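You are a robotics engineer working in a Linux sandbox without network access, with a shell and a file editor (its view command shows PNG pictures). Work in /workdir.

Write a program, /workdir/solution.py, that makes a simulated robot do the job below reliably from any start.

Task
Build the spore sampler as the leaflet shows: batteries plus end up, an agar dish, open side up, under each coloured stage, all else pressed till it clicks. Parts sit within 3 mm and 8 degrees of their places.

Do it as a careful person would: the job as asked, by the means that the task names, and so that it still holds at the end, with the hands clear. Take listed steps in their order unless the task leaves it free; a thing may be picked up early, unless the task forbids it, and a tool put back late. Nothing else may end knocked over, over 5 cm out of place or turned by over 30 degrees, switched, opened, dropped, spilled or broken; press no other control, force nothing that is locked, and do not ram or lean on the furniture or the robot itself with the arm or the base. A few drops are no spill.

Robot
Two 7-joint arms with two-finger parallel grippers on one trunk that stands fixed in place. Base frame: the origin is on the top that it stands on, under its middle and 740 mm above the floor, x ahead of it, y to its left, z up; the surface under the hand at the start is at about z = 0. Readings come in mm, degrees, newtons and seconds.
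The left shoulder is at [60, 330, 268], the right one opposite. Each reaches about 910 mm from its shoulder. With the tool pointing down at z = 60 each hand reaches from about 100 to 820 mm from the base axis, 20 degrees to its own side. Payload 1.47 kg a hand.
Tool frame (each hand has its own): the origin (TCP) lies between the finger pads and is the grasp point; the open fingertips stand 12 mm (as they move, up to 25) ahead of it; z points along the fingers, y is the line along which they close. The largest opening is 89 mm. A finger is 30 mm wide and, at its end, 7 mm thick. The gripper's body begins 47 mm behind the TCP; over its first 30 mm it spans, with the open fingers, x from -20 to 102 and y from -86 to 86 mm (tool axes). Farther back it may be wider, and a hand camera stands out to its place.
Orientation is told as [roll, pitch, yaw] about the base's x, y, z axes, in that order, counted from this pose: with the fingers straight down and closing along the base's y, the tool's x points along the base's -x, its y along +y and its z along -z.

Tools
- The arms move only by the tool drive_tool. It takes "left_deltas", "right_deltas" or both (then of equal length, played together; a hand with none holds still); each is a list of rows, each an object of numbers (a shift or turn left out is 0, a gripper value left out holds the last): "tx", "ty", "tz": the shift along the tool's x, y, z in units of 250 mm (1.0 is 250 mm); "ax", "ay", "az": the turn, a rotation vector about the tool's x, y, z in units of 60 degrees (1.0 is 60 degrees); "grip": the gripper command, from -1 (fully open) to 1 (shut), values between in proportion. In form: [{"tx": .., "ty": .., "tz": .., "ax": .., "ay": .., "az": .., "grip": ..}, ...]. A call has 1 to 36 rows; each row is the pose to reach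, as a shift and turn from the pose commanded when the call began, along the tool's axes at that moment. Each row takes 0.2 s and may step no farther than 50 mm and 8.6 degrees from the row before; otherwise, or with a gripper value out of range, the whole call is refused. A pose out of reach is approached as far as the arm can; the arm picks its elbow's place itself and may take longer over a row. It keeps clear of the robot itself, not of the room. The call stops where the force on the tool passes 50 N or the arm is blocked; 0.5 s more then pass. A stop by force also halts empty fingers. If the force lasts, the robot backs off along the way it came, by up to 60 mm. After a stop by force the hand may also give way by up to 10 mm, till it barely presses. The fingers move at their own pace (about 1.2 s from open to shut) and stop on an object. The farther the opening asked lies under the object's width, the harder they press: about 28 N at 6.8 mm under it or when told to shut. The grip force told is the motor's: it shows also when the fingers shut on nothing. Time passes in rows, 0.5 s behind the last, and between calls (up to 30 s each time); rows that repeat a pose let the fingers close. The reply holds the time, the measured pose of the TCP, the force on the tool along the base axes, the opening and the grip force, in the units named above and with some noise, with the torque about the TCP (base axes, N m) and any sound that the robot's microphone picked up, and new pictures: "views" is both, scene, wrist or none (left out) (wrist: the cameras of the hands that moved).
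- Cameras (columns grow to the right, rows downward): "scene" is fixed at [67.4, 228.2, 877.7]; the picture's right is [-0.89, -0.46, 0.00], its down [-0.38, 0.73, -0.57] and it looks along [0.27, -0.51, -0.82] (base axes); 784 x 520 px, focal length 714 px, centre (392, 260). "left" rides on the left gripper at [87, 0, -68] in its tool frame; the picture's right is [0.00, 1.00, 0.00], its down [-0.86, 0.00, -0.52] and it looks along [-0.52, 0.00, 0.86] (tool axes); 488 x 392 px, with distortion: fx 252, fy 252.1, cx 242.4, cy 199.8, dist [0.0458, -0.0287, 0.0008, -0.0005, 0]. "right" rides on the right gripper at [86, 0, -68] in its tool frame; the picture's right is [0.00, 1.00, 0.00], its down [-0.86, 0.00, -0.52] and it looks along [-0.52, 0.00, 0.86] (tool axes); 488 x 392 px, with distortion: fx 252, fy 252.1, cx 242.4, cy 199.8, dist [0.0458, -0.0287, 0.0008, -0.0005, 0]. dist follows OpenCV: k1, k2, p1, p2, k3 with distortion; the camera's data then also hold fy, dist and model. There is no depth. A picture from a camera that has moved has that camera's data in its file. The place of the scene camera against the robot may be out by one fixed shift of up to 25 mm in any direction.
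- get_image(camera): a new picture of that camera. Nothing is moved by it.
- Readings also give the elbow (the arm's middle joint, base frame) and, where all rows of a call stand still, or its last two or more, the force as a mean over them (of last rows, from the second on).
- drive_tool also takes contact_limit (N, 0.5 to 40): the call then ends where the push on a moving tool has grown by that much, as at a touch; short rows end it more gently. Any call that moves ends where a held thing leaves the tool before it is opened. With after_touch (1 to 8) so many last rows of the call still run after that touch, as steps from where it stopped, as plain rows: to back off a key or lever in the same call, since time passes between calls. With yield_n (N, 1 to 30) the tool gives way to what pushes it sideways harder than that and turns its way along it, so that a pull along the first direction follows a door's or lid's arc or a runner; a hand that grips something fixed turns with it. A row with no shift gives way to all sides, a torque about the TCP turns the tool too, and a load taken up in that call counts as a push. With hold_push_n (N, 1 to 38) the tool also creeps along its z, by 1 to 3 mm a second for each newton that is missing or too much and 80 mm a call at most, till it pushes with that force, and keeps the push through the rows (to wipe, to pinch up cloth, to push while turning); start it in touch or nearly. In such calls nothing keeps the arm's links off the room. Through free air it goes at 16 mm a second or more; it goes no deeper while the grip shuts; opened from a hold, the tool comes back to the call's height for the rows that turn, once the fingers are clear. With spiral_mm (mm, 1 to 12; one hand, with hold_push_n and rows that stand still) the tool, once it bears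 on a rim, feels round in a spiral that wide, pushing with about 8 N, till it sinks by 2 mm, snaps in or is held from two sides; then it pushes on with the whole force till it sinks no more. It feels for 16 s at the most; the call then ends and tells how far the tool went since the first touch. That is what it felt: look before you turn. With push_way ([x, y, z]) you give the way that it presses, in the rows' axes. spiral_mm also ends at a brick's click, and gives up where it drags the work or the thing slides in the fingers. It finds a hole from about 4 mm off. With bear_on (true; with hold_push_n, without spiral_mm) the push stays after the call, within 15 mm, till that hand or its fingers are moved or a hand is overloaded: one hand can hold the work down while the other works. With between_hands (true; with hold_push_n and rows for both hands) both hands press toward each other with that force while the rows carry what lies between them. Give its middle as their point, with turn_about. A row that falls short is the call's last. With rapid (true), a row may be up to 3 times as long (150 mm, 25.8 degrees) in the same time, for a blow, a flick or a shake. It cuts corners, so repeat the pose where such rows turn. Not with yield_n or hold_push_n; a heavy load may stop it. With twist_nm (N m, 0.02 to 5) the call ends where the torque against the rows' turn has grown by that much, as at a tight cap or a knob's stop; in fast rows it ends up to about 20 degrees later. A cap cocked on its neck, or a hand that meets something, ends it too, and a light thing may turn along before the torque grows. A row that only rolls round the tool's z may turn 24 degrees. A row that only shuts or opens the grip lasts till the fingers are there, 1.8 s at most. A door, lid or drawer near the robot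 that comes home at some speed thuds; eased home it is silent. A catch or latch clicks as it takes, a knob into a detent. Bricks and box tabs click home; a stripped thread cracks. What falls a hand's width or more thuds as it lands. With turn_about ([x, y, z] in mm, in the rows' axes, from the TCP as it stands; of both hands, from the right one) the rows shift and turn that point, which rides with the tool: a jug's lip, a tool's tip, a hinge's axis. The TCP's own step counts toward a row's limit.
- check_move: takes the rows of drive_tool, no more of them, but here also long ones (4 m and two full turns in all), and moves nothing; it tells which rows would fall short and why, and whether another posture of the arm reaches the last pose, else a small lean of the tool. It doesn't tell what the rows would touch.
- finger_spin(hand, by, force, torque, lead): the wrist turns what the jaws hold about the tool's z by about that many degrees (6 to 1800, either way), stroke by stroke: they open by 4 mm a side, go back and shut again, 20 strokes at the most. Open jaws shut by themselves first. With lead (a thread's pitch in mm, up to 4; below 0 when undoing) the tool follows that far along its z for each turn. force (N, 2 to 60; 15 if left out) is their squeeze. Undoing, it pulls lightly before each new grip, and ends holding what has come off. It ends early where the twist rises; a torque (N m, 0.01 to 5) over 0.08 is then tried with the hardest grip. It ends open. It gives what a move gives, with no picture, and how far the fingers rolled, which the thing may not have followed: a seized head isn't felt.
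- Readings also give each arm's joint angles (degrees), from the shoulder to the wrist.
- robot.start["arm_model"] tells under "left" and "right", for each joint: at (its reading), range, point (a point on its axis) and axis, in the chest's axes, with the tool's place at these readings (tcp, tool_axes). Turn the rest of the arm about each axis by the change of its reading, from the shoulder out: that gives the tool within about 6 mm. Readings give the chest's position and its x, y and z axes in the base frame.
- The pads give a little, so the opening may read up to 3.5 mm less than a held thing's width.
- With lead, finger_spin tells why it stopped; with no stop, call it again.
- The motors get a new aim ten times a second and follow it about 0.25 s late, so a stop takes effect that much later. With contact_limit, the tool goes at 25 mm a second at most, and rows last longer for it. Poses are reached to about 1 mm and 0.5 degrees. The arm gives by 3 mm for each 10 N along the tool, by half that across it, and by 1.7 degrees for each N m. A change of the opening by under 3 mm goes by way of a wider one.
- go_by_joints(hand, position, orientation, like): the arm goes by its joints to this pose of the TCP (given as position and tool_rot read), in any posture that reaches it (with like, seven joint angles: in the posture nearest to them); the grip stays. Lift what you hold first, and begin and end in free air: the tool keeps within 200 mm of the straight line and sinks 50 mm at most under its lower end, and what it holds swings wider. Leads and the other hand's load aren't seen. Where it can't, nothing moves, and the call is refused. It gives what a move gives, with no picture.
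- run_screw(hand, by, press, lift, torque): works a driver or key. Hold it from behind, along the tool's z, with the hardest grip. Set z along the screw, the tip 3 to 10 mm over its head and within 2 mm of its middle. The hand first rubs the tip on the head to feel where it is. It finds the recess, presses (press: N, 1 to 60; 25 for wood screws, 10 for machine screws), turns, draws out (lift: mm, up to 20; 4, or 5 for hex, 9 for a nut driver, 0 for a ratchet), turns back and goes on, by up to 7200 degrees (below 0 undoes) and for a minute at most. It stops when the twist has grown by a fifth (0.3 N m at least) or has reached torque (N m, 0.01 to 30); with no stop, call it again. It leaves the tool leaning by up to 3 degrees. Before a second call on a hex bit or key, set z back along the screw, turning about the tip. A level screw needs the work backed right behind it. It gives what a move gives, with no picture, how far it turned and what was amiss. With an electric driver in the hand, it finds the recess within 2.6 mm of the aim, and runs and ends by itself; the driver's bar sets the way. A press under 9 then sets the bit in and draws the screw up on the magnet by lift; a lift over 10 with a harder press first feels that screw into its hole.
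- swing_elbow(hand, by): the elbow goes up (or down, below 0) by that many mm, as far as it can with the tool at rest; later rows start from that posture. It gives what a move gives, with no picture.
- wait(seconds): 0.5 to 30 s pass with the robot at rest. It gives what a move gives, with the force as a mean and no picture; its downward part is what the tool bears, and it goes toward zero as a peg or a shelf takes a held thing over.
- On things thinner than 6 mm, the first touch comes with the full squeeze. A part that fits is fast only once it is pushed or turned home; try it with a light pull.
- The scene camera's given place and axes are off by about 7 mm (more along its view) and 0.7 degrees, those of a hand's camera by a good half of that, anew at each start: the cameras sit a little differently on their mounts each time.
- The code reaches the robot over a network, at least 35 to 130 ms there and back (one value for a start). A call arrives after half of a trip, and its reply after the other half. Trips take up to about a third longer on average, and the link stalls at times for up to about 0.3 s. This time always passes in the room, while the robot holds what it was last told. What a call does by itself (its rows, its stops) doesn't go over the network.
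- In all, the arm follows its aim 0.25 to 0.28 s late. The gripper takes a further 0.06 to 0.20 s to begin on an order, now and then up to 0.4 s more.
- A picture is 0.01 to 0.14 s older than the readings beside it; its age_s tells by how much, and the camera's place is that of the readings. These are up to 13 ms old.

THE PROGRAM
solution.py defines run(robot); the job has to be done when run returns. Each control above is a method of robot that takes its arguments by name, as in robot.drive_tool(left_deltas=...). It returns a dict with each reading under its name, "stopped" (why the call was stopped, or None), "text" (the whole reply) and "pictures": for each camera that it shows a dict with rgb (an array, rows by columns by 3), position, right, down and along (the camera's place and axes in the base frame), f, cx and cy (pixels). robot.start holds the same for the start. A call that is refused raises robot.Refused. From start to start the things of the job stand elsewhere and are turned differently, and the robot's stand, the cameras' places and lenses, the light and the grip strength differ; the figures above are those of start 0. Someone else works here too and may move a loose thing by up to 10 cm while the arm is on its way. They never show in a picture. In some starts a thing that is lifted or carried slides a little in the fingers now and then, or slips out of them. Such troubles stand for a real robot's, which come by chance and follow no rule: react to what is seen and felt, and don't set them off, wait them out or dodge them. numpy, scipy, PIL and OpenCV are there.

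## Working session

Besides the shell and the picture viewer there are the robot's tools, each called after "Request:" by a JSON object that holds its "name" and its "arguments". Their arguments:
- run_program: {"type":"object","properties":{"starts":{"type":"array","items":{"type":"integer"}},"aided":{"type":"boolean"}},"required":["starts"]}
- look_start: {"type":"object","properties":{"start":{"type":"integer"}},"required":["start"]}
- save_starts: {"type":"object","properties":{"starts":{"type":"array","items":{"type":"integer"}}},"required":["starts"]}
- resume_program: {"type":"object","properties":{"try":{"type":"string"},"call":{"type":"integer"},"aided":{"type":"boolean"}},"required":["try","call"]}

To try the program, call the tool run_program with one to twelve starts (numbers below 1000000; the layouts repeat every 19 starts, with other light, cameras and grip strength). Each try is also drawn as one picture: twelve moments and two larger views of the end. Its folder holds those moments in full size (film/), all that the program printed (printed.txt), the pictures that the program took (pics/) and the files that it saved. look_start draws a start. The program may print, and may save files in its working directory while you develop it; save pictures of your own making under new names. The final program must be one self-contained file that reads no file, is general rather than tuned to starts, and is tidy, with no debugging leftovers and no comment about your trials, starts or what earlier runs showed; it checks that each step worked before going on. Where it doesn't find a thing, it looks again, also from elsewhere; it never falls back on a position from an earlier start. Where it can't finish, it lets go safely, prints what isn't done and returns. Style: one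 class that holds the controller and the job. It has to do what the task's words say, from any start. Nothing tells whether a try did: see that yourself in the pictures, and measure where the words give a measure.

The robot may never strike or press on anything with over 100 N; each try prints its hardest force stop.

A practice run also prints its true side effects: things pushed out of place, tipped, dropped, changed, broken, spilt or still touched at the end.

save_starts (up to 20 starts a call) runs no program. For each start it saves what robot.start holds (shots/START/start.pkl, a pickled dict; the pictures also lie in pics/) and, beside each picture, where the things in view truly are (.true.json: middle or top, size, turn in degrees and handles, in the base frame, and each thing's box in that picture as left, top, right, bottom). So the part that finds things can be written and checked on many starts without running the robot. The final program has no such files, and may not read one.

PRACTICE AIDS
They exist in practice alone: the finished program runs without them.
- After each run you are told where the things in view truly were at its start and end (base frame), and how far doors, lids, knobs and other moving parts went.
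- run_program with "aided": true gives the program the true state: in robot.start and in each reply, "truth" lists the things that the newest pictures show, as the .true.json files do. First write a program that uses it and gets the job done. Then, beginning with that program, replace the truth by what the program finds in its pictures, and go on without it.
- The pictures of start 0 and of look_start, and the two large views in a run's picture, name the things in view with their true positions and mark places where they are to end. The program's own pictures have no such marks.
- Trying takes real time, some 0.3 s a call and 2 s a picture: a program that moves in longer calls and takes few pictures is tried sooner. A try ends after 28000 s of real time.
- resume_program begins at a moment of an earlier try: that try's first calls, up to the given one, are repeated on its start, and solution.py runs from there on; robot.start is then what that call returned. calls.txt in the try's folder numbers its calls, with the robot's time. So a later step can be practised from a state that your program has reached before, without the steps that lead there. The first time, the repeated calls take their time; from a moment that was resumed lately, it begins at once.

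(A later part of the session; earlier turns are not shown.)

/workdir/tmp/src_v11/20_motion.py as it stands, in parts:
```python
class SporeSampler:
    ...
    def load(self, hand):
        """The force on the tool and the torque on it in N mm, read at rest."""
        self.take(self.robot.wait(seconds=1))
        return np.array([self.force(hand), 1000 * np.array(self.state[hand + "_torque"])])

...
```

Request:
{"name": "run_program", "arguments": {"starts": [143,144,145,146,147,148,149,150,151,152,153,154]}}

```text
start 143: the program ran to its end; ended at 812 s after 665 calls; force stops 0; side effects: none; picture: runs/054_start143/film.png
truly, at the start (base frame, mm): sampler base middle [393.0, -180.0, 35.0], turned -90.0 degrees; agar dish middle [344.0, -550.0, 8.0], turned -88.0 degrees; agar dish middle [459.0, -366.0, 17.0], turned -94.0 degrees; agar dish middle [225.0, -376.0, 17.0], turned -141.0 degrees; agar dish middle [492.0, -272.0, 17.0], turned 163.0 degrees; sampler battery middle [281.0, -315.0, 34.0], turned -178.0 degrees; sampler battery middle [394.0, -460.0, 34.0], turned 18.0 degrees; purple jet stage middle [397.0, -12.0, 23.0], turned -126.0 degrees; blue jet stage middle [468.0, 105.0, 23.0], turned -90.0 degrees; green jet stage middle [260.0, -114.0, 23.0], turned 112.0 degrees; yellow jet stage middle [378.0, 105.0, 23.0], turned -90.0 degrees; red jet stage middle [158.0, -160.0, 14.0], turned -67.0 degrees; inlet cone middle [175.0, 45.0, 26.0], turned -131.0 degrees; dust cap middle [191.0, -230.0, 17.0], turned 69.0 degrees; flow meter middle [155.0, -27.0, 38.0], turned -58.0 degrees; battery cover middle [373.0, -374.0, 20.0], turned 65.0 degrees
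truly, at the end (base frame, mm): sampler base middle [393.0, -180.0, 35.0], turned -90.0 degrees; purple jet stage middle [393.0, -175.0, 69.0], turned -140.0 degrees; blue jet stage middle [393.0, -175.0, 91.0], turned -104.0 degrees; green jet stage middle [393.0, -175.0, 113.0], turned 126.0 degrees; yellow jet stage middle [393.0, -175.0, 135.0], turned -118.0 degrees; red jet stage middle [393.0, -175.0, 157.0], turned -37.0 degrees; inlet cone middle [393.0, -175.0, 186.0], turned -89.0 degrees; dust cap middle [393.0, -175.0, 202.0], turned 86.0 degrees; flow meter middle [393.0, -106.0, 80.0], turned -148.0 degrees; battery cover middle [393.0, -246.0, 66.0], turned 91.0 degrees
The spore sampler is built.

start 144: the program ran to its end; ended at 1065 s after 829 calls; force stops 0; side effects: none; picture: runs/054_start144/film.png
truly, at the start (base frame, mm): sampler base middle [393.0, -80.0, 35.0], turned -90.0 degrees; agar dish middle [491.0, -165.0, 17.0], turned 43.0 degrees; agar dish middle [195.0, -208.0, 17.0], turned -54.0 degrees; agar dish middle [387.0, -335.0, 17.0], turned -43.0 degrees; agar dish middle [173.0, -281.0, 12.0], turned -45.0 degrees; agar dish middle [297.0, -98.0, 17.0], turned -71.0 degrees; sampler battery middle [148.0, -43.0, 25.0], turned -125.0 degrees; sampler battery middle [572.0, -340.0, 25.0], turned -10.0 degrees; purple jet stage middle [378.0, 81.0, 23.0], turned -49.0 degrees; blue jet stage middle [468.0, 205.0, 23.0], turned -90.0 degrees; green jet stage middle [544.0, 182.0, 19.0], turned -101.0 degrees; yellow jet stage middle [390.0, 201.0, 23.0], turned 23.0 degrees; red jet stage middle [283.0, 129.0, 23.0], turned -13.0 degrees; inlet cone middle [179.0, 164.0, 27.0], turned -62.0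 degrees; dust cap middle [299.0, -225.0, 17.0], turned 144.0 degrees; flow meter middle [203.0, -19.0, 47.0], turned -10.0 degrees
truly, at the end (base frame, mm): sampler base middle [393.0, -80.0, 35.0], turned -90.0 degrees; purple jet stage middle [393.0, -75.0, 69.0], turned -59.0 degrees; blue jet stage middle [393.0, -75.0, 91.0], turned -117.0 degrees; green jet stage middle [393.0, -75.0, 113.0], turned -136.0 degrees; yellow jet stage middle [393.0, -75.0, 135.0], turned 9.0 degrees; red jet stage middle [393.0, -75.0, 157.0], turned -11.0 degrees; inlet cone middle [393.0, -75.0, 186.0], turned -118.0 degrees; dust cap middle [393.0, -75.0, 202.0], turned 157.0 degrees; flow meter middle [393.0, -6.0, 80.0], turned 169.0 degrees; battery cover middle [393.0, -146.0, 66.0], turned -90.0 degrees
The spore sampler is built.

start 145: the program ran to its end; ended at 816 s after 652 calls; force stops 0; side effects: none; picture: runs/054_start145/film.png
truly, at the start (base frame, mm): sampler base middle [393.0, -280.0, 35.0], turned -90.0 degrees; agar dish middle [535.0, -551.0, 14.0], turned 82.0 degrees; agar dish middle [53.0, -545.0, 8.0], turned -87.0 degrees; agar dish middle [314.0, -304.0, 17.0], turned -50.0 degrees; agar dish middle [162.0, -641.0, 8.0], turned 113.0 degrees; agar dish middle [449.0, -473.0, 17.0], turned -150.0 degrees; sampler battery middle [228.0, -487.0, 34.0], turned 37.0 degrees; sampler battery middle [193.0, -334.0, 34.0], turned -17.0 degrees; purple jet stage middle [213.0, -22.0, 23.0], turned 125.0 degrees; blue jet stage middle [502.0, 4.0, 23.0], turned -123.0 degrees; green jet stage middle [483.0, -85.0, 23.0], turned -90.0 degrees; yellow jet stage middle [408.0, 0.0, 23.0], turned 180.0 degrees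; red jet stage middle [380.0, -103.0, 23.0], turned -137.0 degrees; inlet cone middle [227.0, -129.0, 29.0], turned -135.0 degrees; dust cap middle [326.0, -494.0, 17.0], turned 72.0 degrees; flow meter middle [153.0, -224.0, 38.0], turned -172.0 degrees
truly, at the end (base frame, mm): sampler base middle [393.0, -280.0, 35.0], turned -90.0 degrees; purple jet stage middle [393.0, -275.0, 69.0], turned 141.0 degrees; blue jet stage middle [393.0, -275.0, 91.0], turned -154.0 degrees; green jet stage middle [393.0, -275.0, 113.0], turned -106.0 degrees; yellow jet stage middle [393.0, -275.0, 135.0], turned 150.0 degrees; red jet stage middle [393.0, -275.0, 157.0], turned -167.0 degrees; inlet cone middle [393.0, -275.0, 186.0], turned -179.0 degrees; dust cap middle [393.0, -275.0, 203.0], turned 117.0 degrees; flow meter middle [393.0, -206.0, 80.0], turned -127.0 degrees; battery cover middle [393.0, -346.0, 66.0], turned -90.0 degrees
The spore sampler is built.

start 146: the program ran to its end; ended at 1227 s after 928 calls; force stops 0; side effects: none; picture: runs/054_start146/film.png
truly, at the start (base frame, mm): sampler base middle [451.0, -35.0, 35.0], turned -100.0 degrees; agar dish middle [337.0, -116.0, 17.0], turned -177.0 degrees; agar dish middle [126.0, -115.0, 8.0], turned 4.0 degrees; agar dish middle [177.0, -265.0, 13.0], turned -176.0 degrees; agar dish middle [348.0, -247.0, 17.0], turned 64.0 degrees; agar dish middle [595.0, -374.0, 8.0], turned 80.0 degrees; sampler battery middle [150.0, 52.0, 13.0], turned 89.0 degrees; sampler battery middle [312.0, -482.0, 25.0], turned 161.0 degrees; purple jet stage middle [256.0, -21.0, 23.0], turned 32.0 degrees; blue jet stage middle [536.0, 195.0, 21.0], turned -176.0 degrees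; green jet stage middle [483.0, 115.0, 23.0], turned -90.0 degrees; yellow jet stage middle [378.0, 205.0, 23.0], turned -90.0 degrees; red jet stage middle [284.0, 164.0, 23.0], turned 31.0 degrees; inlet cone middle [311.0, 71.0, 29.0], turned -67.0 degrees; dust cap middle [217.0, -95.0, 17.0], turned 13.0 degrees; flow meter middle [332.0, -61.0, 47.0], turned 117.0 degrees
truly, at the end (base frame, mm): sampler base middle [451.0, -35.0, 35.0], turned -100.0 degrees; purple jet stage middle [452.0, -30.0, 69.0], turned 9.0 degrees; blue jet stage middle [452.0, -30.0, 91.0], turned 149.0 degrees; green jet stage middle [452.0, -30.0, 113.0], turned -101.0 degrees; yellow jet stage middle [452.0, -30.0, 135.0], turned -116.0 degrees; red jet stage middle [452.0, -30.0, 157.0], turned 7.0 degrees; inlet cone middle [452.0, -30.0, 186.0], turned -92.0 degrees; dust cap middle [452.0, -30.0, 203.0], turned 47.0 degrees; flow meter middle [464.0, 38.0, 80.0], turned -44.0 degrees; battery cover middle [440.0, -100.0, 66.0], turned 80.0 degrees
The spore sampler is built.

start 147: the program ran to its end; ended at 892 s after 702 calls; force stops 0; side effects: none; picture: runs/054_start147/film.png
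truly, at the start (base frame, mm): sampler base middle [393.0, -80.0, 35.0], turned -90.0 degrees; agar dish middle [252.0, -234.0, 17.0], turned -7.0 degrees; agar dish middle [542.0, -366.0, 13.0], turned -13.0 degrees; agar dish middle [411.0, -296.0, 17.0], turned -18.0 degrees; agar dish middle [297.0, -107.0, 17.0], turned -9.0 degrees; agar dish middle [155.0, -185.0, 8.0], turned -132.0 degrees; sampler battery middle [295.0, -167.0, 34.0], turned 6.0 degrees; sampler battery middle [328.0, -364.0, 34.0], turned -17.0 degrees; purple jet stage middle [303.0, 79.0, 23.0], turned -122.0 degrees; blue jet stage middle [468.0, 205.0, 23.0], turned -90.0 degrees; green jet stage middle [483.0, 115.0, 23.0], turned -90.0 degrees; yellow jet stage middle [211.0, 171.0, 23.0], turned 5.0 degrees; red jet stage middle [292.0, 168.0, 23.0], turned -123.0 degrees; inlet cone middle [203.0, -101.0, 29.0], turned 74.0 degrees; dust cap middle [179.0, 30.0, 13.0], turned -96.0 degrees; flow meter middle [246.0, -164.0, 47.0], turned 12.0 degrees
truly, at the end (base frame, mm): sampler base middle [393.0, -80.0, 35.0], turned -90.0 degrees; purple jet stage middle [393.0, -75.0, 69.0], turned -152.0 degrees; blue jet stage middle [393.0, -75.0, 91.0], turned -121.0 degrees; green jet stage middle [393.0, -75.0, 113.0], turned -113.0 degrees; yellow jet stage middle [393.0, -75.0, 135.0], turned -24.0 degrees; red jet stage middle [393.0, -75.0, 157.0], turned -159.0 degrees; flow meter middle [393.0, -6.0, 80.0], turned -154.0 degrees; battery cover middle [393.0, -146.0, 66.0], turned -90.0 degrees
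The spore sampler is built.

start 148: the program ran to its end; ended at 793 s after 649 calls; force stops 0; side effects: none; picture: runs/054_start148/film.png
truly, at the start (base frame, mm): sampler base middle [393.0, -130.0, 35.0], turned -90.0 degrees; agar dish middle [494.0, -144.0, 17.0], turned 69.0 degrees; agar dish middle [456.0, -292.0, 17.0], turned 159.0 degrees; agar dish middle [260.0, -371.0, 17.0], turned 74.0 degrees; agar dish middle [200.0, -301.0, 17.0], turned 122.0 degrees; agar dish middle [378.0, -334.0, 17.0], turned 167.0 degrees; sampler battery middle [227.0, -97.0, 34.0], turned 51.0 degrees; sampler battery middle [302.0, -73.0, 34.0], turned -121.0 degrees; purple jet stage middle [380.0, 48.0, 23.0], turned 115.0 degrees; blue jet stage middle [480.0, 89.0, 23.0], turned -61.0 degrees; green jet stage middle [271.0, 151.0, 23.0], turned 57.0 degrees; yellow jet stage middle [380.0, 136.0, 23.0], turned -120.0 degrees; red jet stage middle [175.0, 11.0, 20.0], turned -81.0 degrees; inlet cone middle [167.0, -173.0, 25.0], turned -5.0 degrees; dust cap middle [228.0, -188.0, 17.0], turned -95.0 degrees; flow meter middle [271.0, -179.0, 47.0], turned -94.0 degrees
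truly, at the end (base frame, mm): sampler base middle [393.0, -130.0, 35.0], turned -90.0 degrees; purple jet stage middle [393.0, -125.0, 69.0], turned 100.0 degrees; blue jet stage middle [393.0, -125.0, 91.0], turned -77.0 degrees; green jet stage middle [393.0, -125.0, 113.0], turned 24.0 degrees; yellow jet stage middle [393.0, -125.0, 135.0], turned -149.0 degrees; red jet stage middle [393.0, -125.0, 157.0], turned -49.0 degrees; inlet cone middle [393.0, -125.0, 186.0], turned 39.0 degrees; dust cap middle [393.0, -125.0, 203.0], turned -80.0 degrees; flow meter middle [393.0, -56.0, 80.0], turned -94.0 degrees; battery cover middle [393.0, -196.0, 66.0], turned 90.0 degrees
The spore sampler is built.

start 149: the program ran to its end; ended at 1019 s after 808 calls; force stops 0; side effects: none; picture: runs/054_start149/film.png
truly, at the start (base frame, mm): sampler base middle [394.0, -218.0, 35.0], turned 80.0 degrees; agar dish middle [437.0, -7.0, 17.0], turned -92.0 degrees; agar dish middle [567.0, -297.0, 8.0], turned -78.0 degrees; agar dish middle [236.0, -441.0, 8.0], turned -80.0 degrees; agar dish middle [151.0, -212.0, 17.0], turned 7.0 degrees; agar dish middle [265.0, -191.0, 17.0], turned -25.0 degrees; sampler battery middle [447.0, 97.0, 34.0], turned -24.0 degrees; sampler battery middle [256.0, 91.0, 34.0], turned -43.0 degrees; purple jet stage middle [345.0, 101.0, 23.0], turned 84.0 degrees; blue jet stage middle [418.0, 255.0, 23.0], turned -90.0 degrees; green jet stage middle [433.0, 165.0, 23.0], turned -90.0 degrees; yellow jet stage middle [328.0, 255.0, 23.0], turned -90.0 degrees; red jet stage middle [233.0, 229.0, 23.0], turned 57.0 degrees; inlet cone middle [125.0, 183.0, 26.0], turned 108.0 degrees; dust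 cap middle [159.0, 110.0, 17.0], turned -67.0 degrees; flow meter middle [236.0, -364.0, 38.0], turned 104.0 degrees
truly, at the end (base frame, mm): sampler base middle [394.0, -218.0, 35.0], turned 80.0 degrees; agar dish middle [393.0, -223.0, 129.0], turned 28.0 degrees; purple jet stage middle [393.0, -223.0, 69.0], turned 74.0 degrees; blue jet stage middle [393.0, -223.0, 91.0], turned -130.0 degrees; green jet stage middle [393.0, -223.0, 113.0], turned -84.0 degrees; yellow jet stage middle [393.0, -223.0, 135.0], turned -144.0 degrees; red jet stage middle [393.0, -223.0, 157.0], turned 3.0 degrees; inlet cone middle [393.0, -223.0, 186.0], turned 23.0 degrees; dust cap middle [393.0, -223.0, 202.0], turned -125.0 degrees; battery cover middle [405.0, -153.0, 66.0], turned 81.0 degrees
The spore sampler is built.

start 150: the program ran to its end; ended at 904 s after 710 calls; force stops 0; side effects: none; picture: runs/054_start150/film.png
truly, at the start (base frame, mm): sampler base middle [393.0, -130.0, 35.0], turned -90.0 degrees; agar dish middle [264.0, -278.0, 17.0], turned 77.0 degrees; agar dish middle [249.0, -489.0, 8.0], turned 133.0 degrees; agar dish middle [485.0, -64.0, 17.0], turned 61.0 degrees; agar dish middle [304.0, -192.0, 17.0], turned 101.0 degrees; agar dish middle [205.0, -148.0, 17.0], turned 100.0 degrees; sampler battery middle [130.0, -226.0, 25.0], turned 47.0 degrees; sampler battery middle [363.0, -426.0, 34.0], turned 33.0 degrees; purple jet stage middle [563.0, 132.0, 14.0], turned 178.0 degrees; blue jet stage middle [468.0, 155.0, 23.0], turned -90.0 degrees; green jet stage middle [479.0, 47.0, 23.0], turned -109.0 degrees; yellow jet stage middle [315.0, 97.0, 23.0], turned 170.0 degrees; red jet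 stage middle [190.0, 111.0, 23.0], turned 81.0 degrees; inlet cone middle [191.0, -70.0, 29.0], turned 115.0 degrees; dust cap middle [174.0, 8.0, 8.0], turned -62.0 degrees; flow meter middle [211.0, -238.0, 47.0], turned -119.0 degrees
truly, at the end (base frame, mm): sampler base middle [393.0, -130.0, 35.0], turned -90.0 degrees; purple jet stage middle [393.0, -125.0, 69.0], turned 164.0 degrees; blue jet stage middle [393.0, -125.0, 91.0], turned -122.0 degrees; green jet stage middle [393.0, -125.0, 113.0], turned -124.0 degrees; yellow jet stage middle [393.0, -125.0, 135.0], turned 155.0 degrees; red jet stage middle [393.0, -125.0, 157.0], turned 34.0 degrees; inlet cone middle [393.0, -125.0, 186.0], turned 81.0 degrees; dust cap middle [393.0, -125.0, 202.0], turned -92.0 degrees; flow meter middle [393.0, -56.0, 80.0], turned 121.0 degrees; battery cover middle [393.0, -196.0, 66.0], turned -90.0 degrees
The spore sampler is built.

start 151: the program ran to its end; ended at 841 s after 702 calls; force stops 0; side effects: none; picture: runs/054_start151/film.png
truly, at the start (base frame, mm): sampler base middle [393.0, -80.0, 35.0], turned -90.0 degrees; agar dish middle [426.0, -229.0, 17.0], turned -87.0 degrees; agar dish middle [477.0, -351.0, 17.0], turned 28.0 degrees; agar dish middle [495.0, 9.0, 17.0], turned -85.0 degrees; agar dish middle [579.0, -368.0, 8.0], turned 147.0 degrees; agar dish middle [414.0, -340.0, 17.0], turned 75.0 degrees; sampler battery middle [401.0, -287.0, 34.0], turned 83.0 degrees; sampler battery middle [354.0, -445.0, 25.0], turned -12.0 degrees; purple jet stage middle [193.0, 166.0, 23.0], turned 179.0 degrees; blue jet stage middle [388.0, 92.0, 23.0], turned -122.0 degrees; green jet stage middle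 [590.0, 191.0, 14.0], turned 30.0 degrees; yellow jet stage middle [378.0, 205.0, 23.0], turned -90.0 degrees; red jet stage middle [140.0, 86.0, 14.0], turned -165.0 degrees; inlet cone middle [173.0, -24.0, 26.0], turned 168.0 degrees; dust cap middle [116.0, -115.0, 8.0], turned 40.0 degrees; flow meter middle [203.0, -202.0, 47.0], turned 106.0 degrees
truly, at the end (base frame, mm): sampler base middle [393.0, -80.0, 35.0], turned -90.0 degrees; purple jet stage middle [393.0, -75.0, 69.0], turned 146.0 degrees; blue jet stage middle [393.0, -75.0, 91.0], turned -137.0 degrees; green jet stage middle [393.0, -75.0, 113.0], turned -1.0 degrees; yellow jet stage middle [393.0, -75.0, 135.0], turned -105.0 degrees; red jet stage middle [393.0, -75.0, 157.0], turned 147.0 degrees; inlet cone middle [393.0, -75.0, 186.0], turned 119.0 degrees; dust cap middle [393.0, -75.0, 202.0], turned 73.0 degrees; flow meter middle [393.0, -6.0, 80.0], turned -29.0 degrees; battery cover middle [393.0, -146.0, 66.0], turned 90.0 degrees
The spore sampler is built.

start 152: the program ran to its end; ended at 772 s after 624 calls; force stops 0; side effects: none; picture: runs/054_start152/film.png
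truly, at the start (base frame, mm): sampler base middle [415.0, -246.0, 35.0], turned 105.0 degrees; agar dish middle [304.0, -667.0, 8.0], turned -94.0 degrees; agar dish middle [277.0, -560.0, 17.0], turned -68.0 degrees; agar dish middle [271.0, -448.0, 17.0], turned 136.0 degrees; agar dish middle [134.0, -471.0, 8.0], turned 177.0 degrees; agar dish middle [421.0, -553.0, 17.0], turned 146.0 degrees; sampler battery middle [422.0, -484.0, 34.0], turned 113.0 degrees; sampler battery middle [201.0, -633.0, 25.0], turned 164.0 degrees; purple jet stage middle [207.0, -122.0, 23.0], turned 20.0 degrees; blue jet stage middle [563.0, 0.0, 14.0], turned -13.0 degrees; green jet stage middle [483.0, -85.0, 23.0], turned -90.0 degrees; yellow jet stage middle [378.0, 5.0, 23.0], turned -90.0 degrees; red jet stage middle [294.0, -77.0, 23.0], turned 59.0 degrees; inlet cone middle [276.0, -213.0, 29.0], turned -127.0 degrees; dust cap middle [446.0, -415.0, 17.0], turned 3.0 degrees; flow meter middle [205.0, -41.0, 47.0], turned -154.0 degrees
truly, at the end (base frame, mm): sampler base middle [415.0, -246.0, 35.0], turned 105.0 degrees; purple jet stage middle [416.0, -251.0, 69.0], turned 35.0 degrees; blue jet stage middle [416.0, -251.0, 91.0], turned -26.0 degrees; green jet stage middle [416.0, -251.0, 113.0], turned -118.0 degrees; yellow jet stage middle [416.0, -251.0, 135.0], turned -121.0 degrees; red jet stage middle [416.0, -251.0, 157.0], turned 24.0 degrees; inlet cone middle [416.0, -251.0, 186.0], turned -142.0 degrees; dust cap middle [416.0, -251.0, 202.0], turned 33.0 degrees; flow meter middle [434.0, -317.0, 80.0], turned 56.0 degrees; battery cover middle [398.0, -182.0, 66.0], turned -74.0 degrees
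The spore sampler is built.

start 153: the program ran to its end; ended at 948 s after 747 calls; force stops 0; side effects: none; picture: runs/054_start153/film.png
truly, at the start (base frame, mm): sampler base middle [393.0, -130.0, 35.0], turned -90.0 degrees; agar dish middle [484.0, -94.0, 17.0], turned 66.0 degrees; agar dish middle [490.0, -202.0, 17.0], turned -60.0 degrees; agar dish middle [341.0, -273.0, 17.0], turned -177.0 degrees; agar dish middle [269.0, -496.0, 8.0], turned -80.0 degrees; sampler battery middle [447.0, -374.0, 34.0], turned 104.0 degrees; sampler battery middle [311.0, -34.0, 34.0], turned -147.0 degrees; purple jet stage middle [181.0, -135.0, 21.0], turned -151.0 degrees; blue jet stage middle [473.0, 146.0, 23.0], turned -52.0 degrees; green jet stage middle [471.0, 20.0, 23.0], turned -154.0 degrees; yellow jet stage middle [361.0, 118.0, 23.0], turned -167.0 degrees; red jet stage middle [248.0, 114.0, 23.0], turned 8.0 degrees; inlet cone middle [197.0, -15.0, 29.0], turned -91.0 degrees; dust cap middle [367.0, 49.0, 17.0], turned -176.0 degrees; flow meter middle [373.0, -366.0, 47.0], turned -59.0 degrees; spore sampler leaflet middle [629.0, -130.0, 133.0], turned -90.0 degrees
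truly, at the end (base frame, mm): sampler base middle [393.0, -130.0, 35.0], turned -90.0 degrees; purple jet stage middle [393.0, -125.0, 69.0], turned -111.0 degrees; blue jet stage middle [393.0, -125.0, 91.0], turned -84.0 degrees; green jet stage middle [393.0, -125.0, 113.0], turned -168.0 degrees; yellow jet stage middle [393.0, -125.0, 135.0], turned 164.0 degrees; red jet stage middle [393.0, -125.0, 157.0], turned -23.0 degrees; inlet cone middle [393.0, -125.0, 186.0], turned -118.0 degrees; dust cap middle [393.0, -125.0, 202.0], turned 171.0 degrees; flow meter middle [393.0, -56.0, 80.0], turned 16.0 degrees; battery cover middle [393.0, -196.0, 66.0], turned 91.0 degrees
The spore sampler is built.

start 154: the program ran to its end; ended at 809 s after 658 calls; force stops 0; side effects: none; picture: runs/054_start154/film.png
truly, at the start (base frame, mm): sampler base middle [393.0, -80.0, 35.0], turned -90.0 degrees; agar dish middle [493.0, -213.0, 17.0], turned -157.0 degrees; agar dish middle [494.0, -305.0, 17.0], turned 31.0 degrees; agar dish middle [157.0, -78.0, 8.0], turned -65.0 degrees; agar dish middle [302.0, -75.0, 17.0], turned 19.0 degrees; agar dish middle [127.0, -252.0, 8.0], turned -121.0 degrees; sampler battery middle [334.0, -339.0, 34.0], turned 29.0 degrees; sampler battery middle [418.0, -253.0, 34.0], turned -40.0 degrees; purple jet stage middle [364.0, 116.0, 23.0], turned 136.0 degrees; blue jet stage middle [468.0, 205.0, 23.0], turned -90.0 degrees; green jet stage middle [483.0, 115.0, 23.0], turned -90.0 degrees; yellow jet stage middle [253.0, -8.0, 23.0], turned 178.0 degrees; red jet stage middle [212.0, 194.0, 23.0], turned -116.0 degrees; inlet cone middle [177.0, 110.0, 27.0], turned -84.0 degrees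; dust cap middle [479.0, -34.0, 17.0], turned -66.0 degrees; flow meter middle [475.0, -112.0, 47.0], turned -107.0 degrees
truly, at the end (base frame, mm): sampler base middle [393.0, -80.0, 35.0], turned -90.0 degrees; purple jet stage middle [393.0, -75.0, 69.0], turned 150.0 degrees; blue jet stage middle [393.0, -75.0, 91.0], turned -119.0 degrees; green jet stage middle [393.0, -75.0, 113.0], turned -119.0 degrees; yellow jet stage middle [393.0, -75.0, 135.0], turned 147.0 degrees; red jet stage middle [393.0, -75.0, 157.0], turned -161.0 degrees; inlet cone middle [393.0, -75.0, 186.0], turned -146.0 degrees; dust cap middle [393.0, -75.0, 203.0], turned -66.0 degrees; flow meter middle [393.0, -6.0, 80.0], turned -93.0 degrees; battery cover middle [393.0, -146.0, 66.0], turned -90.0 degrees
The spore sampler is built.
```

View /workdir/runs/054_start147/film.png

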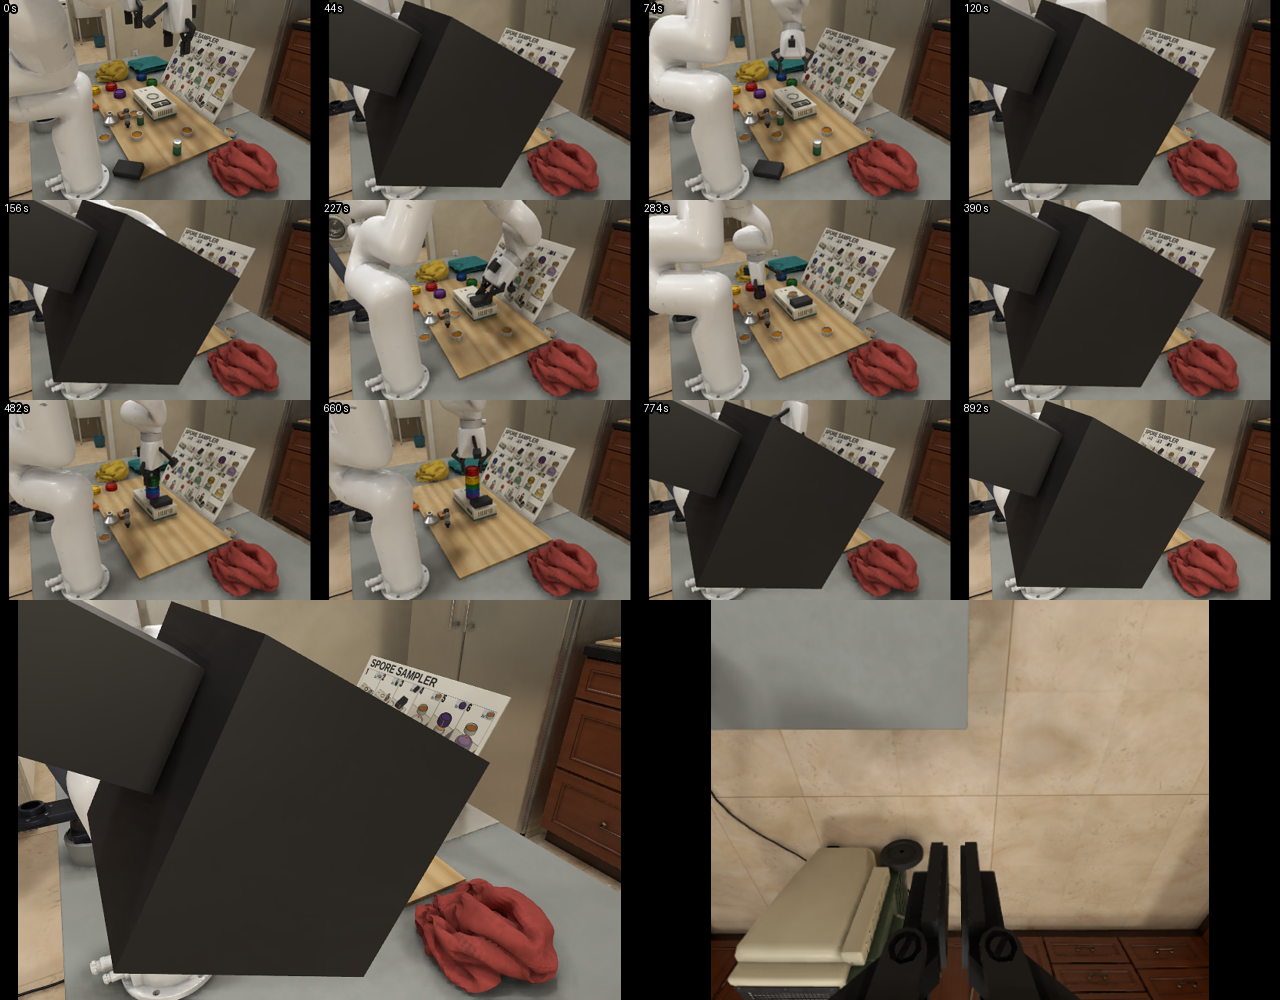

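View /workdir/runs/054_start149/film.png

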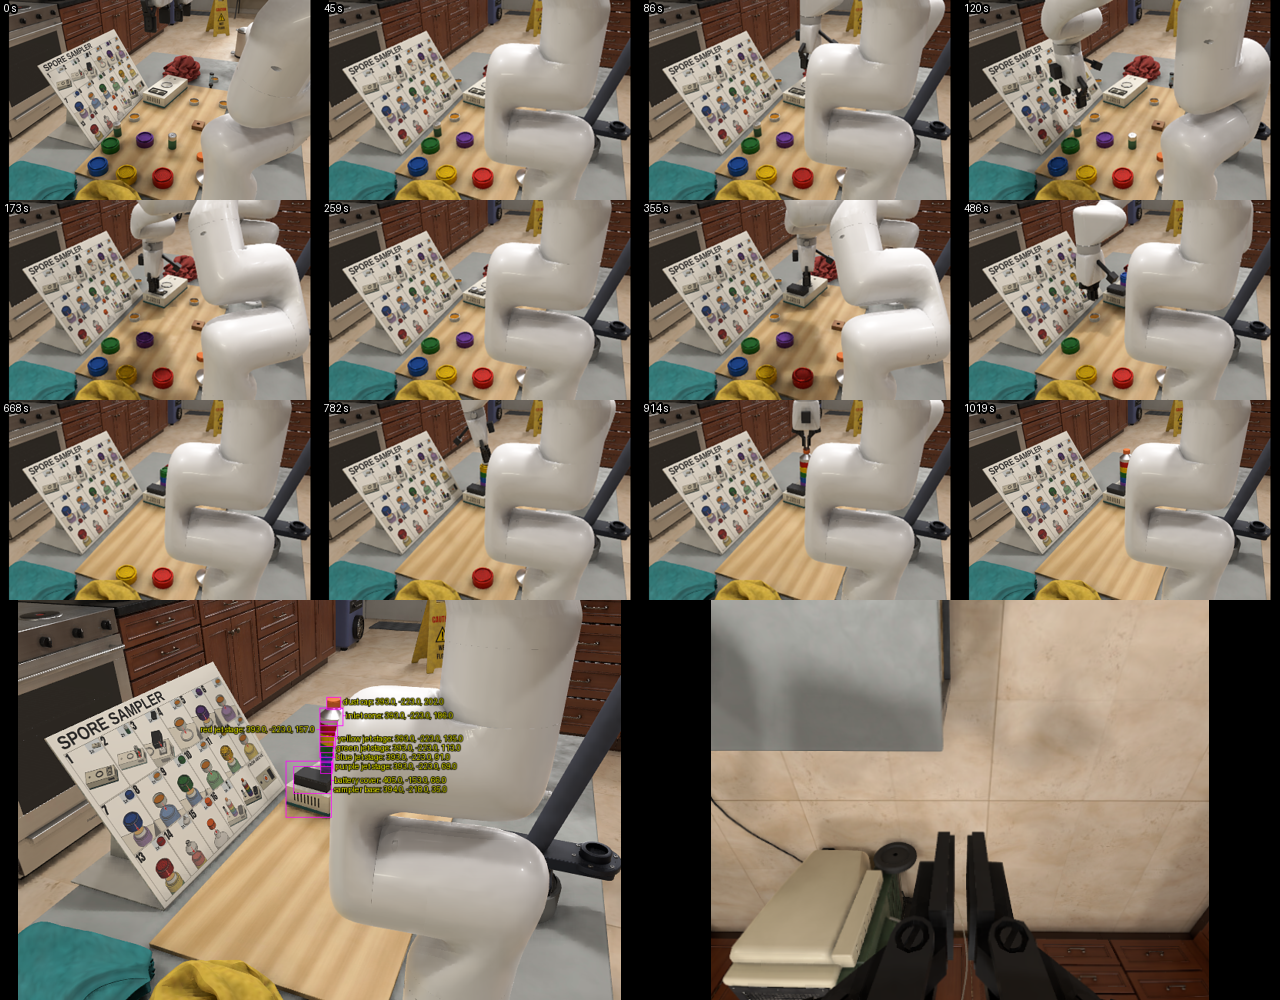

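```bash
cd /workdir; ls runs/054_start147 runs/054_start147/film; tail -12 runs/054_start147/calls.txt; ls runs/054_start147/pics | tail -8; cat tmp/m.py
```

```text
runs/054_start147:
calls.txt
film
film.png
pics
printed.txt
solution.py

runs/054_start147/film:
00_0s.png
01_44s.png
02_74s.png
03_120s.png
04_156s.png
05_227s.png
06_283s.png
07_390s.png
08_482s.png
09_660s.png
10_774s.png
11_892s.png
691 878.3 s go_by_joints
692 879.1 s go_by_joints
693 879.9 s go_by_joints
694 880.7 s go_by_joints
695 881.5 s go_by_joints
696 882.4 s go_by_joints
697 883.2 s go_by_joints
698 884.0 s go_by_joints
699 885.4 s drive_tool
700 888.4 s go_by_joints
701 891.3 s go_by_joints
702 892.2 s go_by_joints
709_left.json
709_left.png
716_left.json
716_left.png
721_left.json
721_left.png
723_left.json
723_left.png
import sys,cv2,glob,numpy as np
ims=[cv2.imread(glob.glob('/workdir/runs/%s/pics/%03d_*.png'%(sys.argv[1],int(n)))[0]) for n in sys.argv[2:]]
for im,n in zip(ims,sys.argv[2:]): cv2.putText(im,n,(5,20),0,0.7,(0,255,255),2)
while len(ims)%3: ims.append(ims[0]*0)
cv2.imwrite('/workdir/tmp/m.png',np.vstack([np.hstack(ims[i:i+3]) for i in range(0,len(ims),3)]))
```

```bash
cd /workdir; python3 - <<'E'
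import cv2,glob,numpy as np
rows=[]
for r in ('054_start147','054_start149'):
    fs=sorted(glob.glob('runs/%s/pics/*.png'%r))[-6:]
    ims=[]
    for f in fs:
        im=cv2.imread(f); cv2.putText(im,r[-3:]+' '+f.split('/')[-1],(5,20),0,0.6,(0,255,255),2); ims.append(im)
    rows+= [np.hstack(ims[:3]),np.hstack(ims[3:])]
cv2.imwrite('tmp/m.png',np.vstack(rows))
E
grep -c . runs/054_start147/calls.txt; head -5 runs/054_start147/calls.txt; grep -v "go_by_joints$\|drive_tool$\|wait$\|get_image$" runs/054_start147/calls.txt | head
```

```text
702
1 0.8 s drive_tool
2 2.0 s drive_tool
3 4.6 s go_by_joints
4 7.3 s go_by_joints
5 13.9 s go_by_joints
```

View /workdir/tmp/m.png

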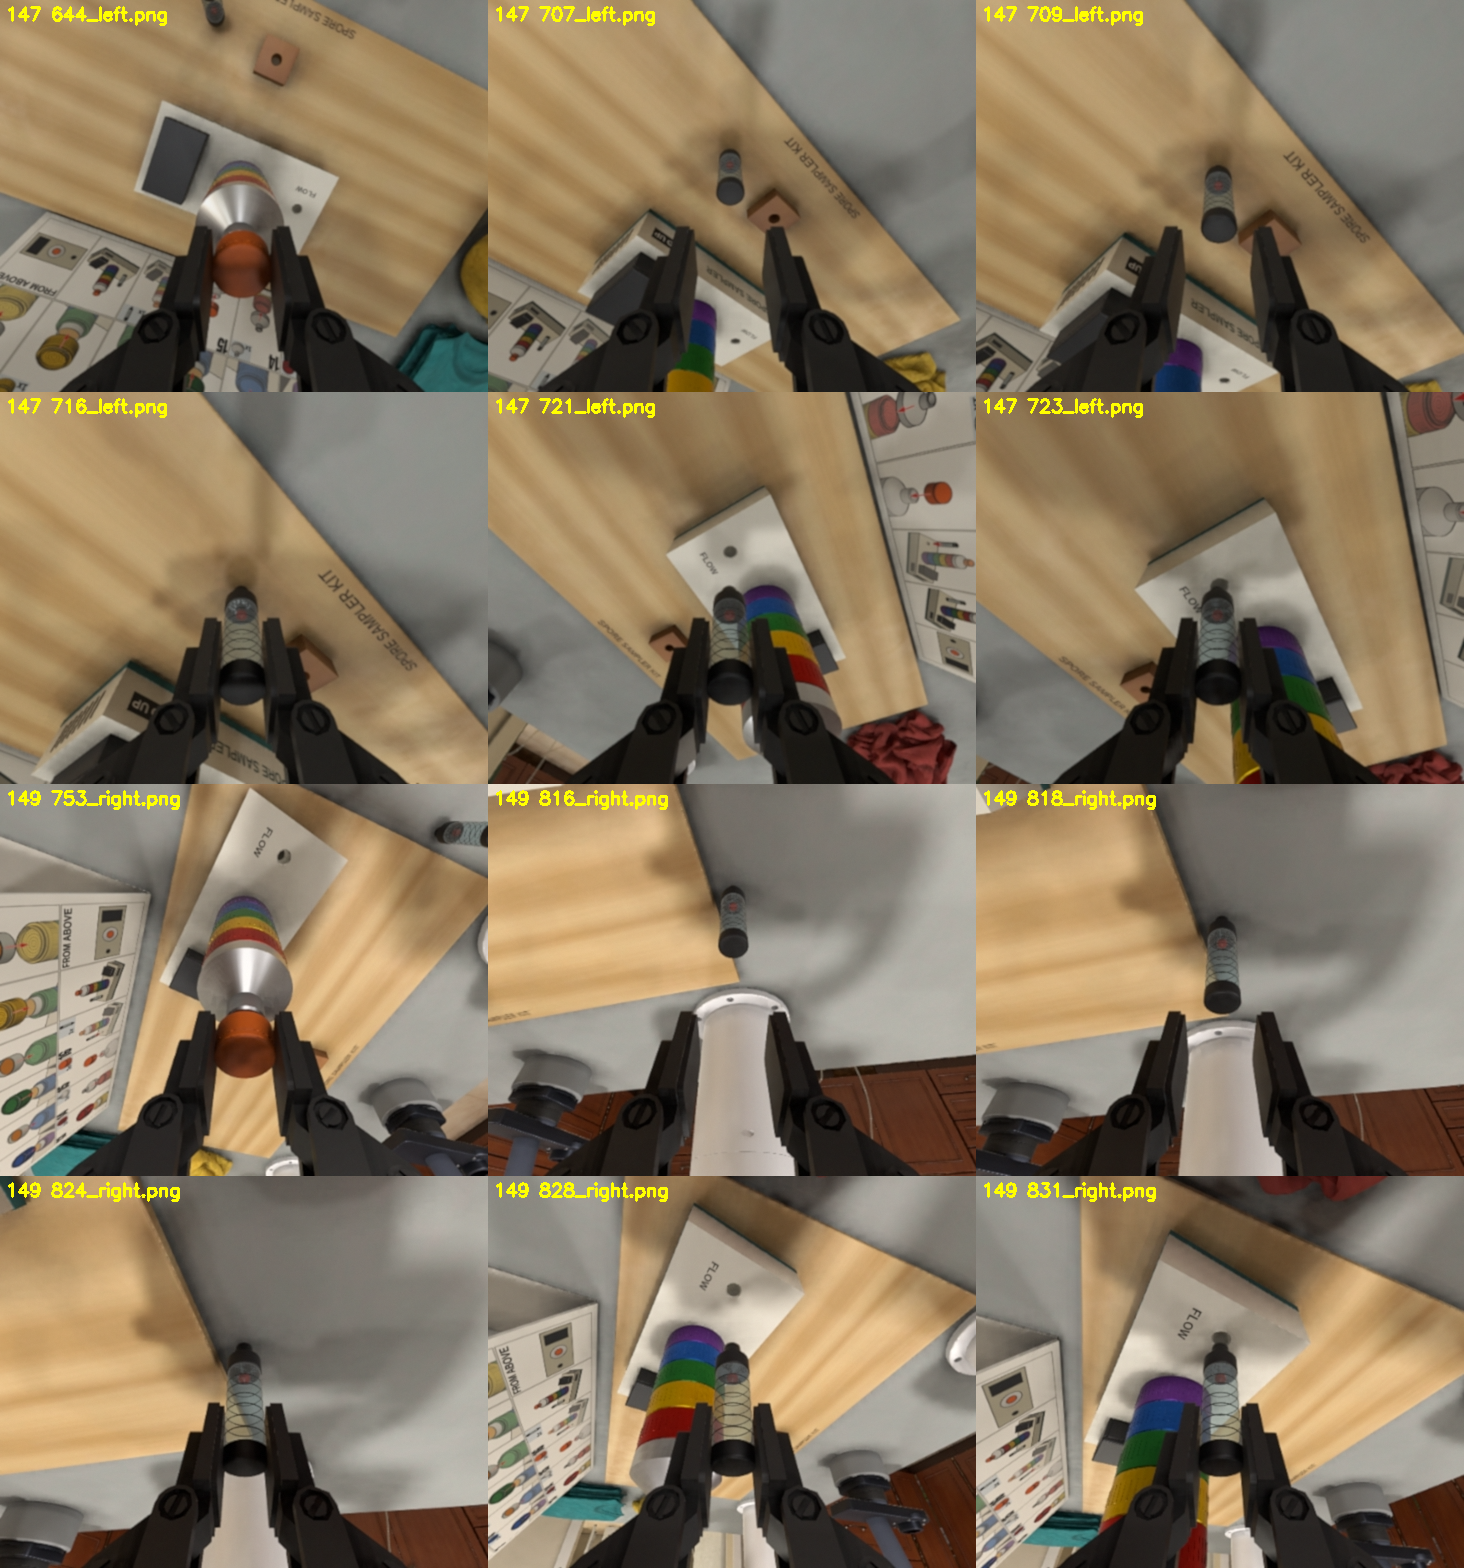

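```bash
cd /workdir; cat runs/054_start147/pics/709_left.json | head -c 700; echo; python3 - <<'E'
import glob,json,numpy as np,re
for r in sorted(glob.glob('runs/054_*')):
    fs=sorted(glob.glob(r+'/pics/*.json'),key=lambda f:int(f.split('/')[-1].split('_')[0]))
    fs=[f for f in fs if 'true' not in f]
    out=[]
    for f in fs:
        d=json.load(open(f)); n=f.split('/')[-1][:-5]
        p=np.array(d['position']);a=np.array(d['along'])
        out.append((n,p,a))
    # groups of pictures that aim at one point at z=20 from several sides
    hits=[p+a*(20-p[2])/a[2] for n,p,a in out]
    ev=[];i=0
    while i<len(out)-1:
        j=i
        while j+1<len(out) and np.linalg.norm(hits[j+1]-hits[i])<14 and np.linalg.norm(out[j+1][1]-out[j][1])>70 and np.degrees(np.arccos(np.clip(out[j+1][2]@out[j][2],-1,1)))>10: j+=1
        if j-i>=2: ev.append((out[i][0],out[j][0],hits[i][:2].round().tolist()))
        i=j+1
    print(r,len(out),ev)
E
```

```text
{"position": [186.1, -224.6, 190.1], "right": [-0.7091, 0.7051, 0.0027], "down": [0.6049, 0.6064, 0.5163], "along": [0.3624, 0.3678, -0.8565], "f": 252.0, "cx": 242.4, "cy": 199.8, "fy": 252.1, "dist": [0.0458, -0.0287, 0.0008, -0.0005, 0], "model": "radial", "age_s": 0.093}
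runs/054_start143 130 [('044_right', '056_right', [397.0, -180.0]), ('120_right', '127_right', [395.0, -462.0]), ('129_right', '136_right', [482.0, -456.0])]
runs/054_start144 147 [('152_right', '159_right', [264.0, -433.0]), ('333_left', '340_left', [467.0, 205.0]), ('415_left', '421_left', [544.0, 184.0]), ('535_right', '541_right', [173.0, -280.0]), ('600_left', '610_left', [296.0, 129.0]), ('652_left', '658_left', [179.0, 164.0])]
runs/054_start145 131 [('044_right', '056_right', [396.0, -278.0]), ('080_right', '085_right', [193.0, -334.0]), ('202_right', '208_right', [315.0, -303.0]), ('359_right', '368_right', [536.0, -549.0])]
runs/054_start146 193 [('310_right', '319_right', [448.0, -230.0]), ('465_left', '471_left', [537.0, 194.0]), ('537_left', '543_left', [451.0, -34.0]), ('547_left', '553_left', [533.0, 193.0]), ('665_left', '679_right', [176.0, -264.0])]
runs/054_start147 135 [('141_right', '148_right', [171.0, -361.0]), ('373_right', '380_right', [481.0, 118.0]), ('499_right', '505_right', [540.0, -366.0])]
runs/054_start148 129 [('196_right', '203_right', [495.0, -142.0]), ('569_left', '575_left', [165.0, -172.0])]
runs/054_start149 164 [('131_left', '135_left', [123.0, -57.0]), ('148_left', '153_left', [122.0, -56.0]), ('161_left', '165_left', [89.0, -8.0]), ('174_left', '178_left', [90.0, -8.0]), ('433_right', '437_right', [396.0, -221.0]), ('440_right', '446_right', [323.0, -76.0])]
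runs/054_start150 131 [('123_left', '137_right', [131.0, -226.0]), ('140_right', '146_right', [143.0, -129.0]), ('189_right', '195_right', [178.0, -348.0])]
runs/054_start151 141 [('281_right', '287_right', [390.0, 91.0]), ('367_right', '373_right', [393.0, -75.0]), ('375_right', '382_right', [437.0, -223.0]), ('609_right', '613_right', [173.0, -24.0])]
runs/054_start152 119 [('137_right', '144_right', [170.0, -387.0])]
runs/054_start153 143 [('137_right', '142_right', [179.0, -422.0]), ('235_right', '242_right', [447.0, -310.0]), ('308_right', '321_left', [180.0, -136.0]), ('501_right', '507_right', [175.0, -335.0])]
runs/054_start154 120 [('554_right', '560_right', [176.0, 110.0])]
```

```bash
cd /workdir; cat > tmp/ev2.py <<'E'
import sys,cv2,glob,numpy as np
# args: run:picnumber ... ; shows two pictures before, the picture itself, and the next
rows=[]
for a in sys.argv[1:]:
    r,n=a.split(':')
    fs=sorted(glob.glob('/workdir/runs/*start%s/pics/*.png'%r),key=lambda f:int(f.split('/')[-1].split('_')[0]))
    i=[int(f.split('/')[-1].split('_')[0]) for f in fs].index(int(n))
    ims=[]
    for f in fs[i-3:i+2]:
        im=cv2.resize(cv2.imread(f),None,fx=.66,fy=.66,interpolation=cv2.INTER_AREA); cv2.putText(im,r+' '+f.split('/')[-1][:-4],(5,16),0,0.5,(0,255,255),2); ims.append(im)
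    rows.append(np.hstack(ims))
cv2.imwrite('/workdir/tmp/m.png',np.vstack(rows))
E
python3 tmp/ev2.py 144:600 146:537 149:433 151:367 145:80 149:148
```

```text
(no output)
```

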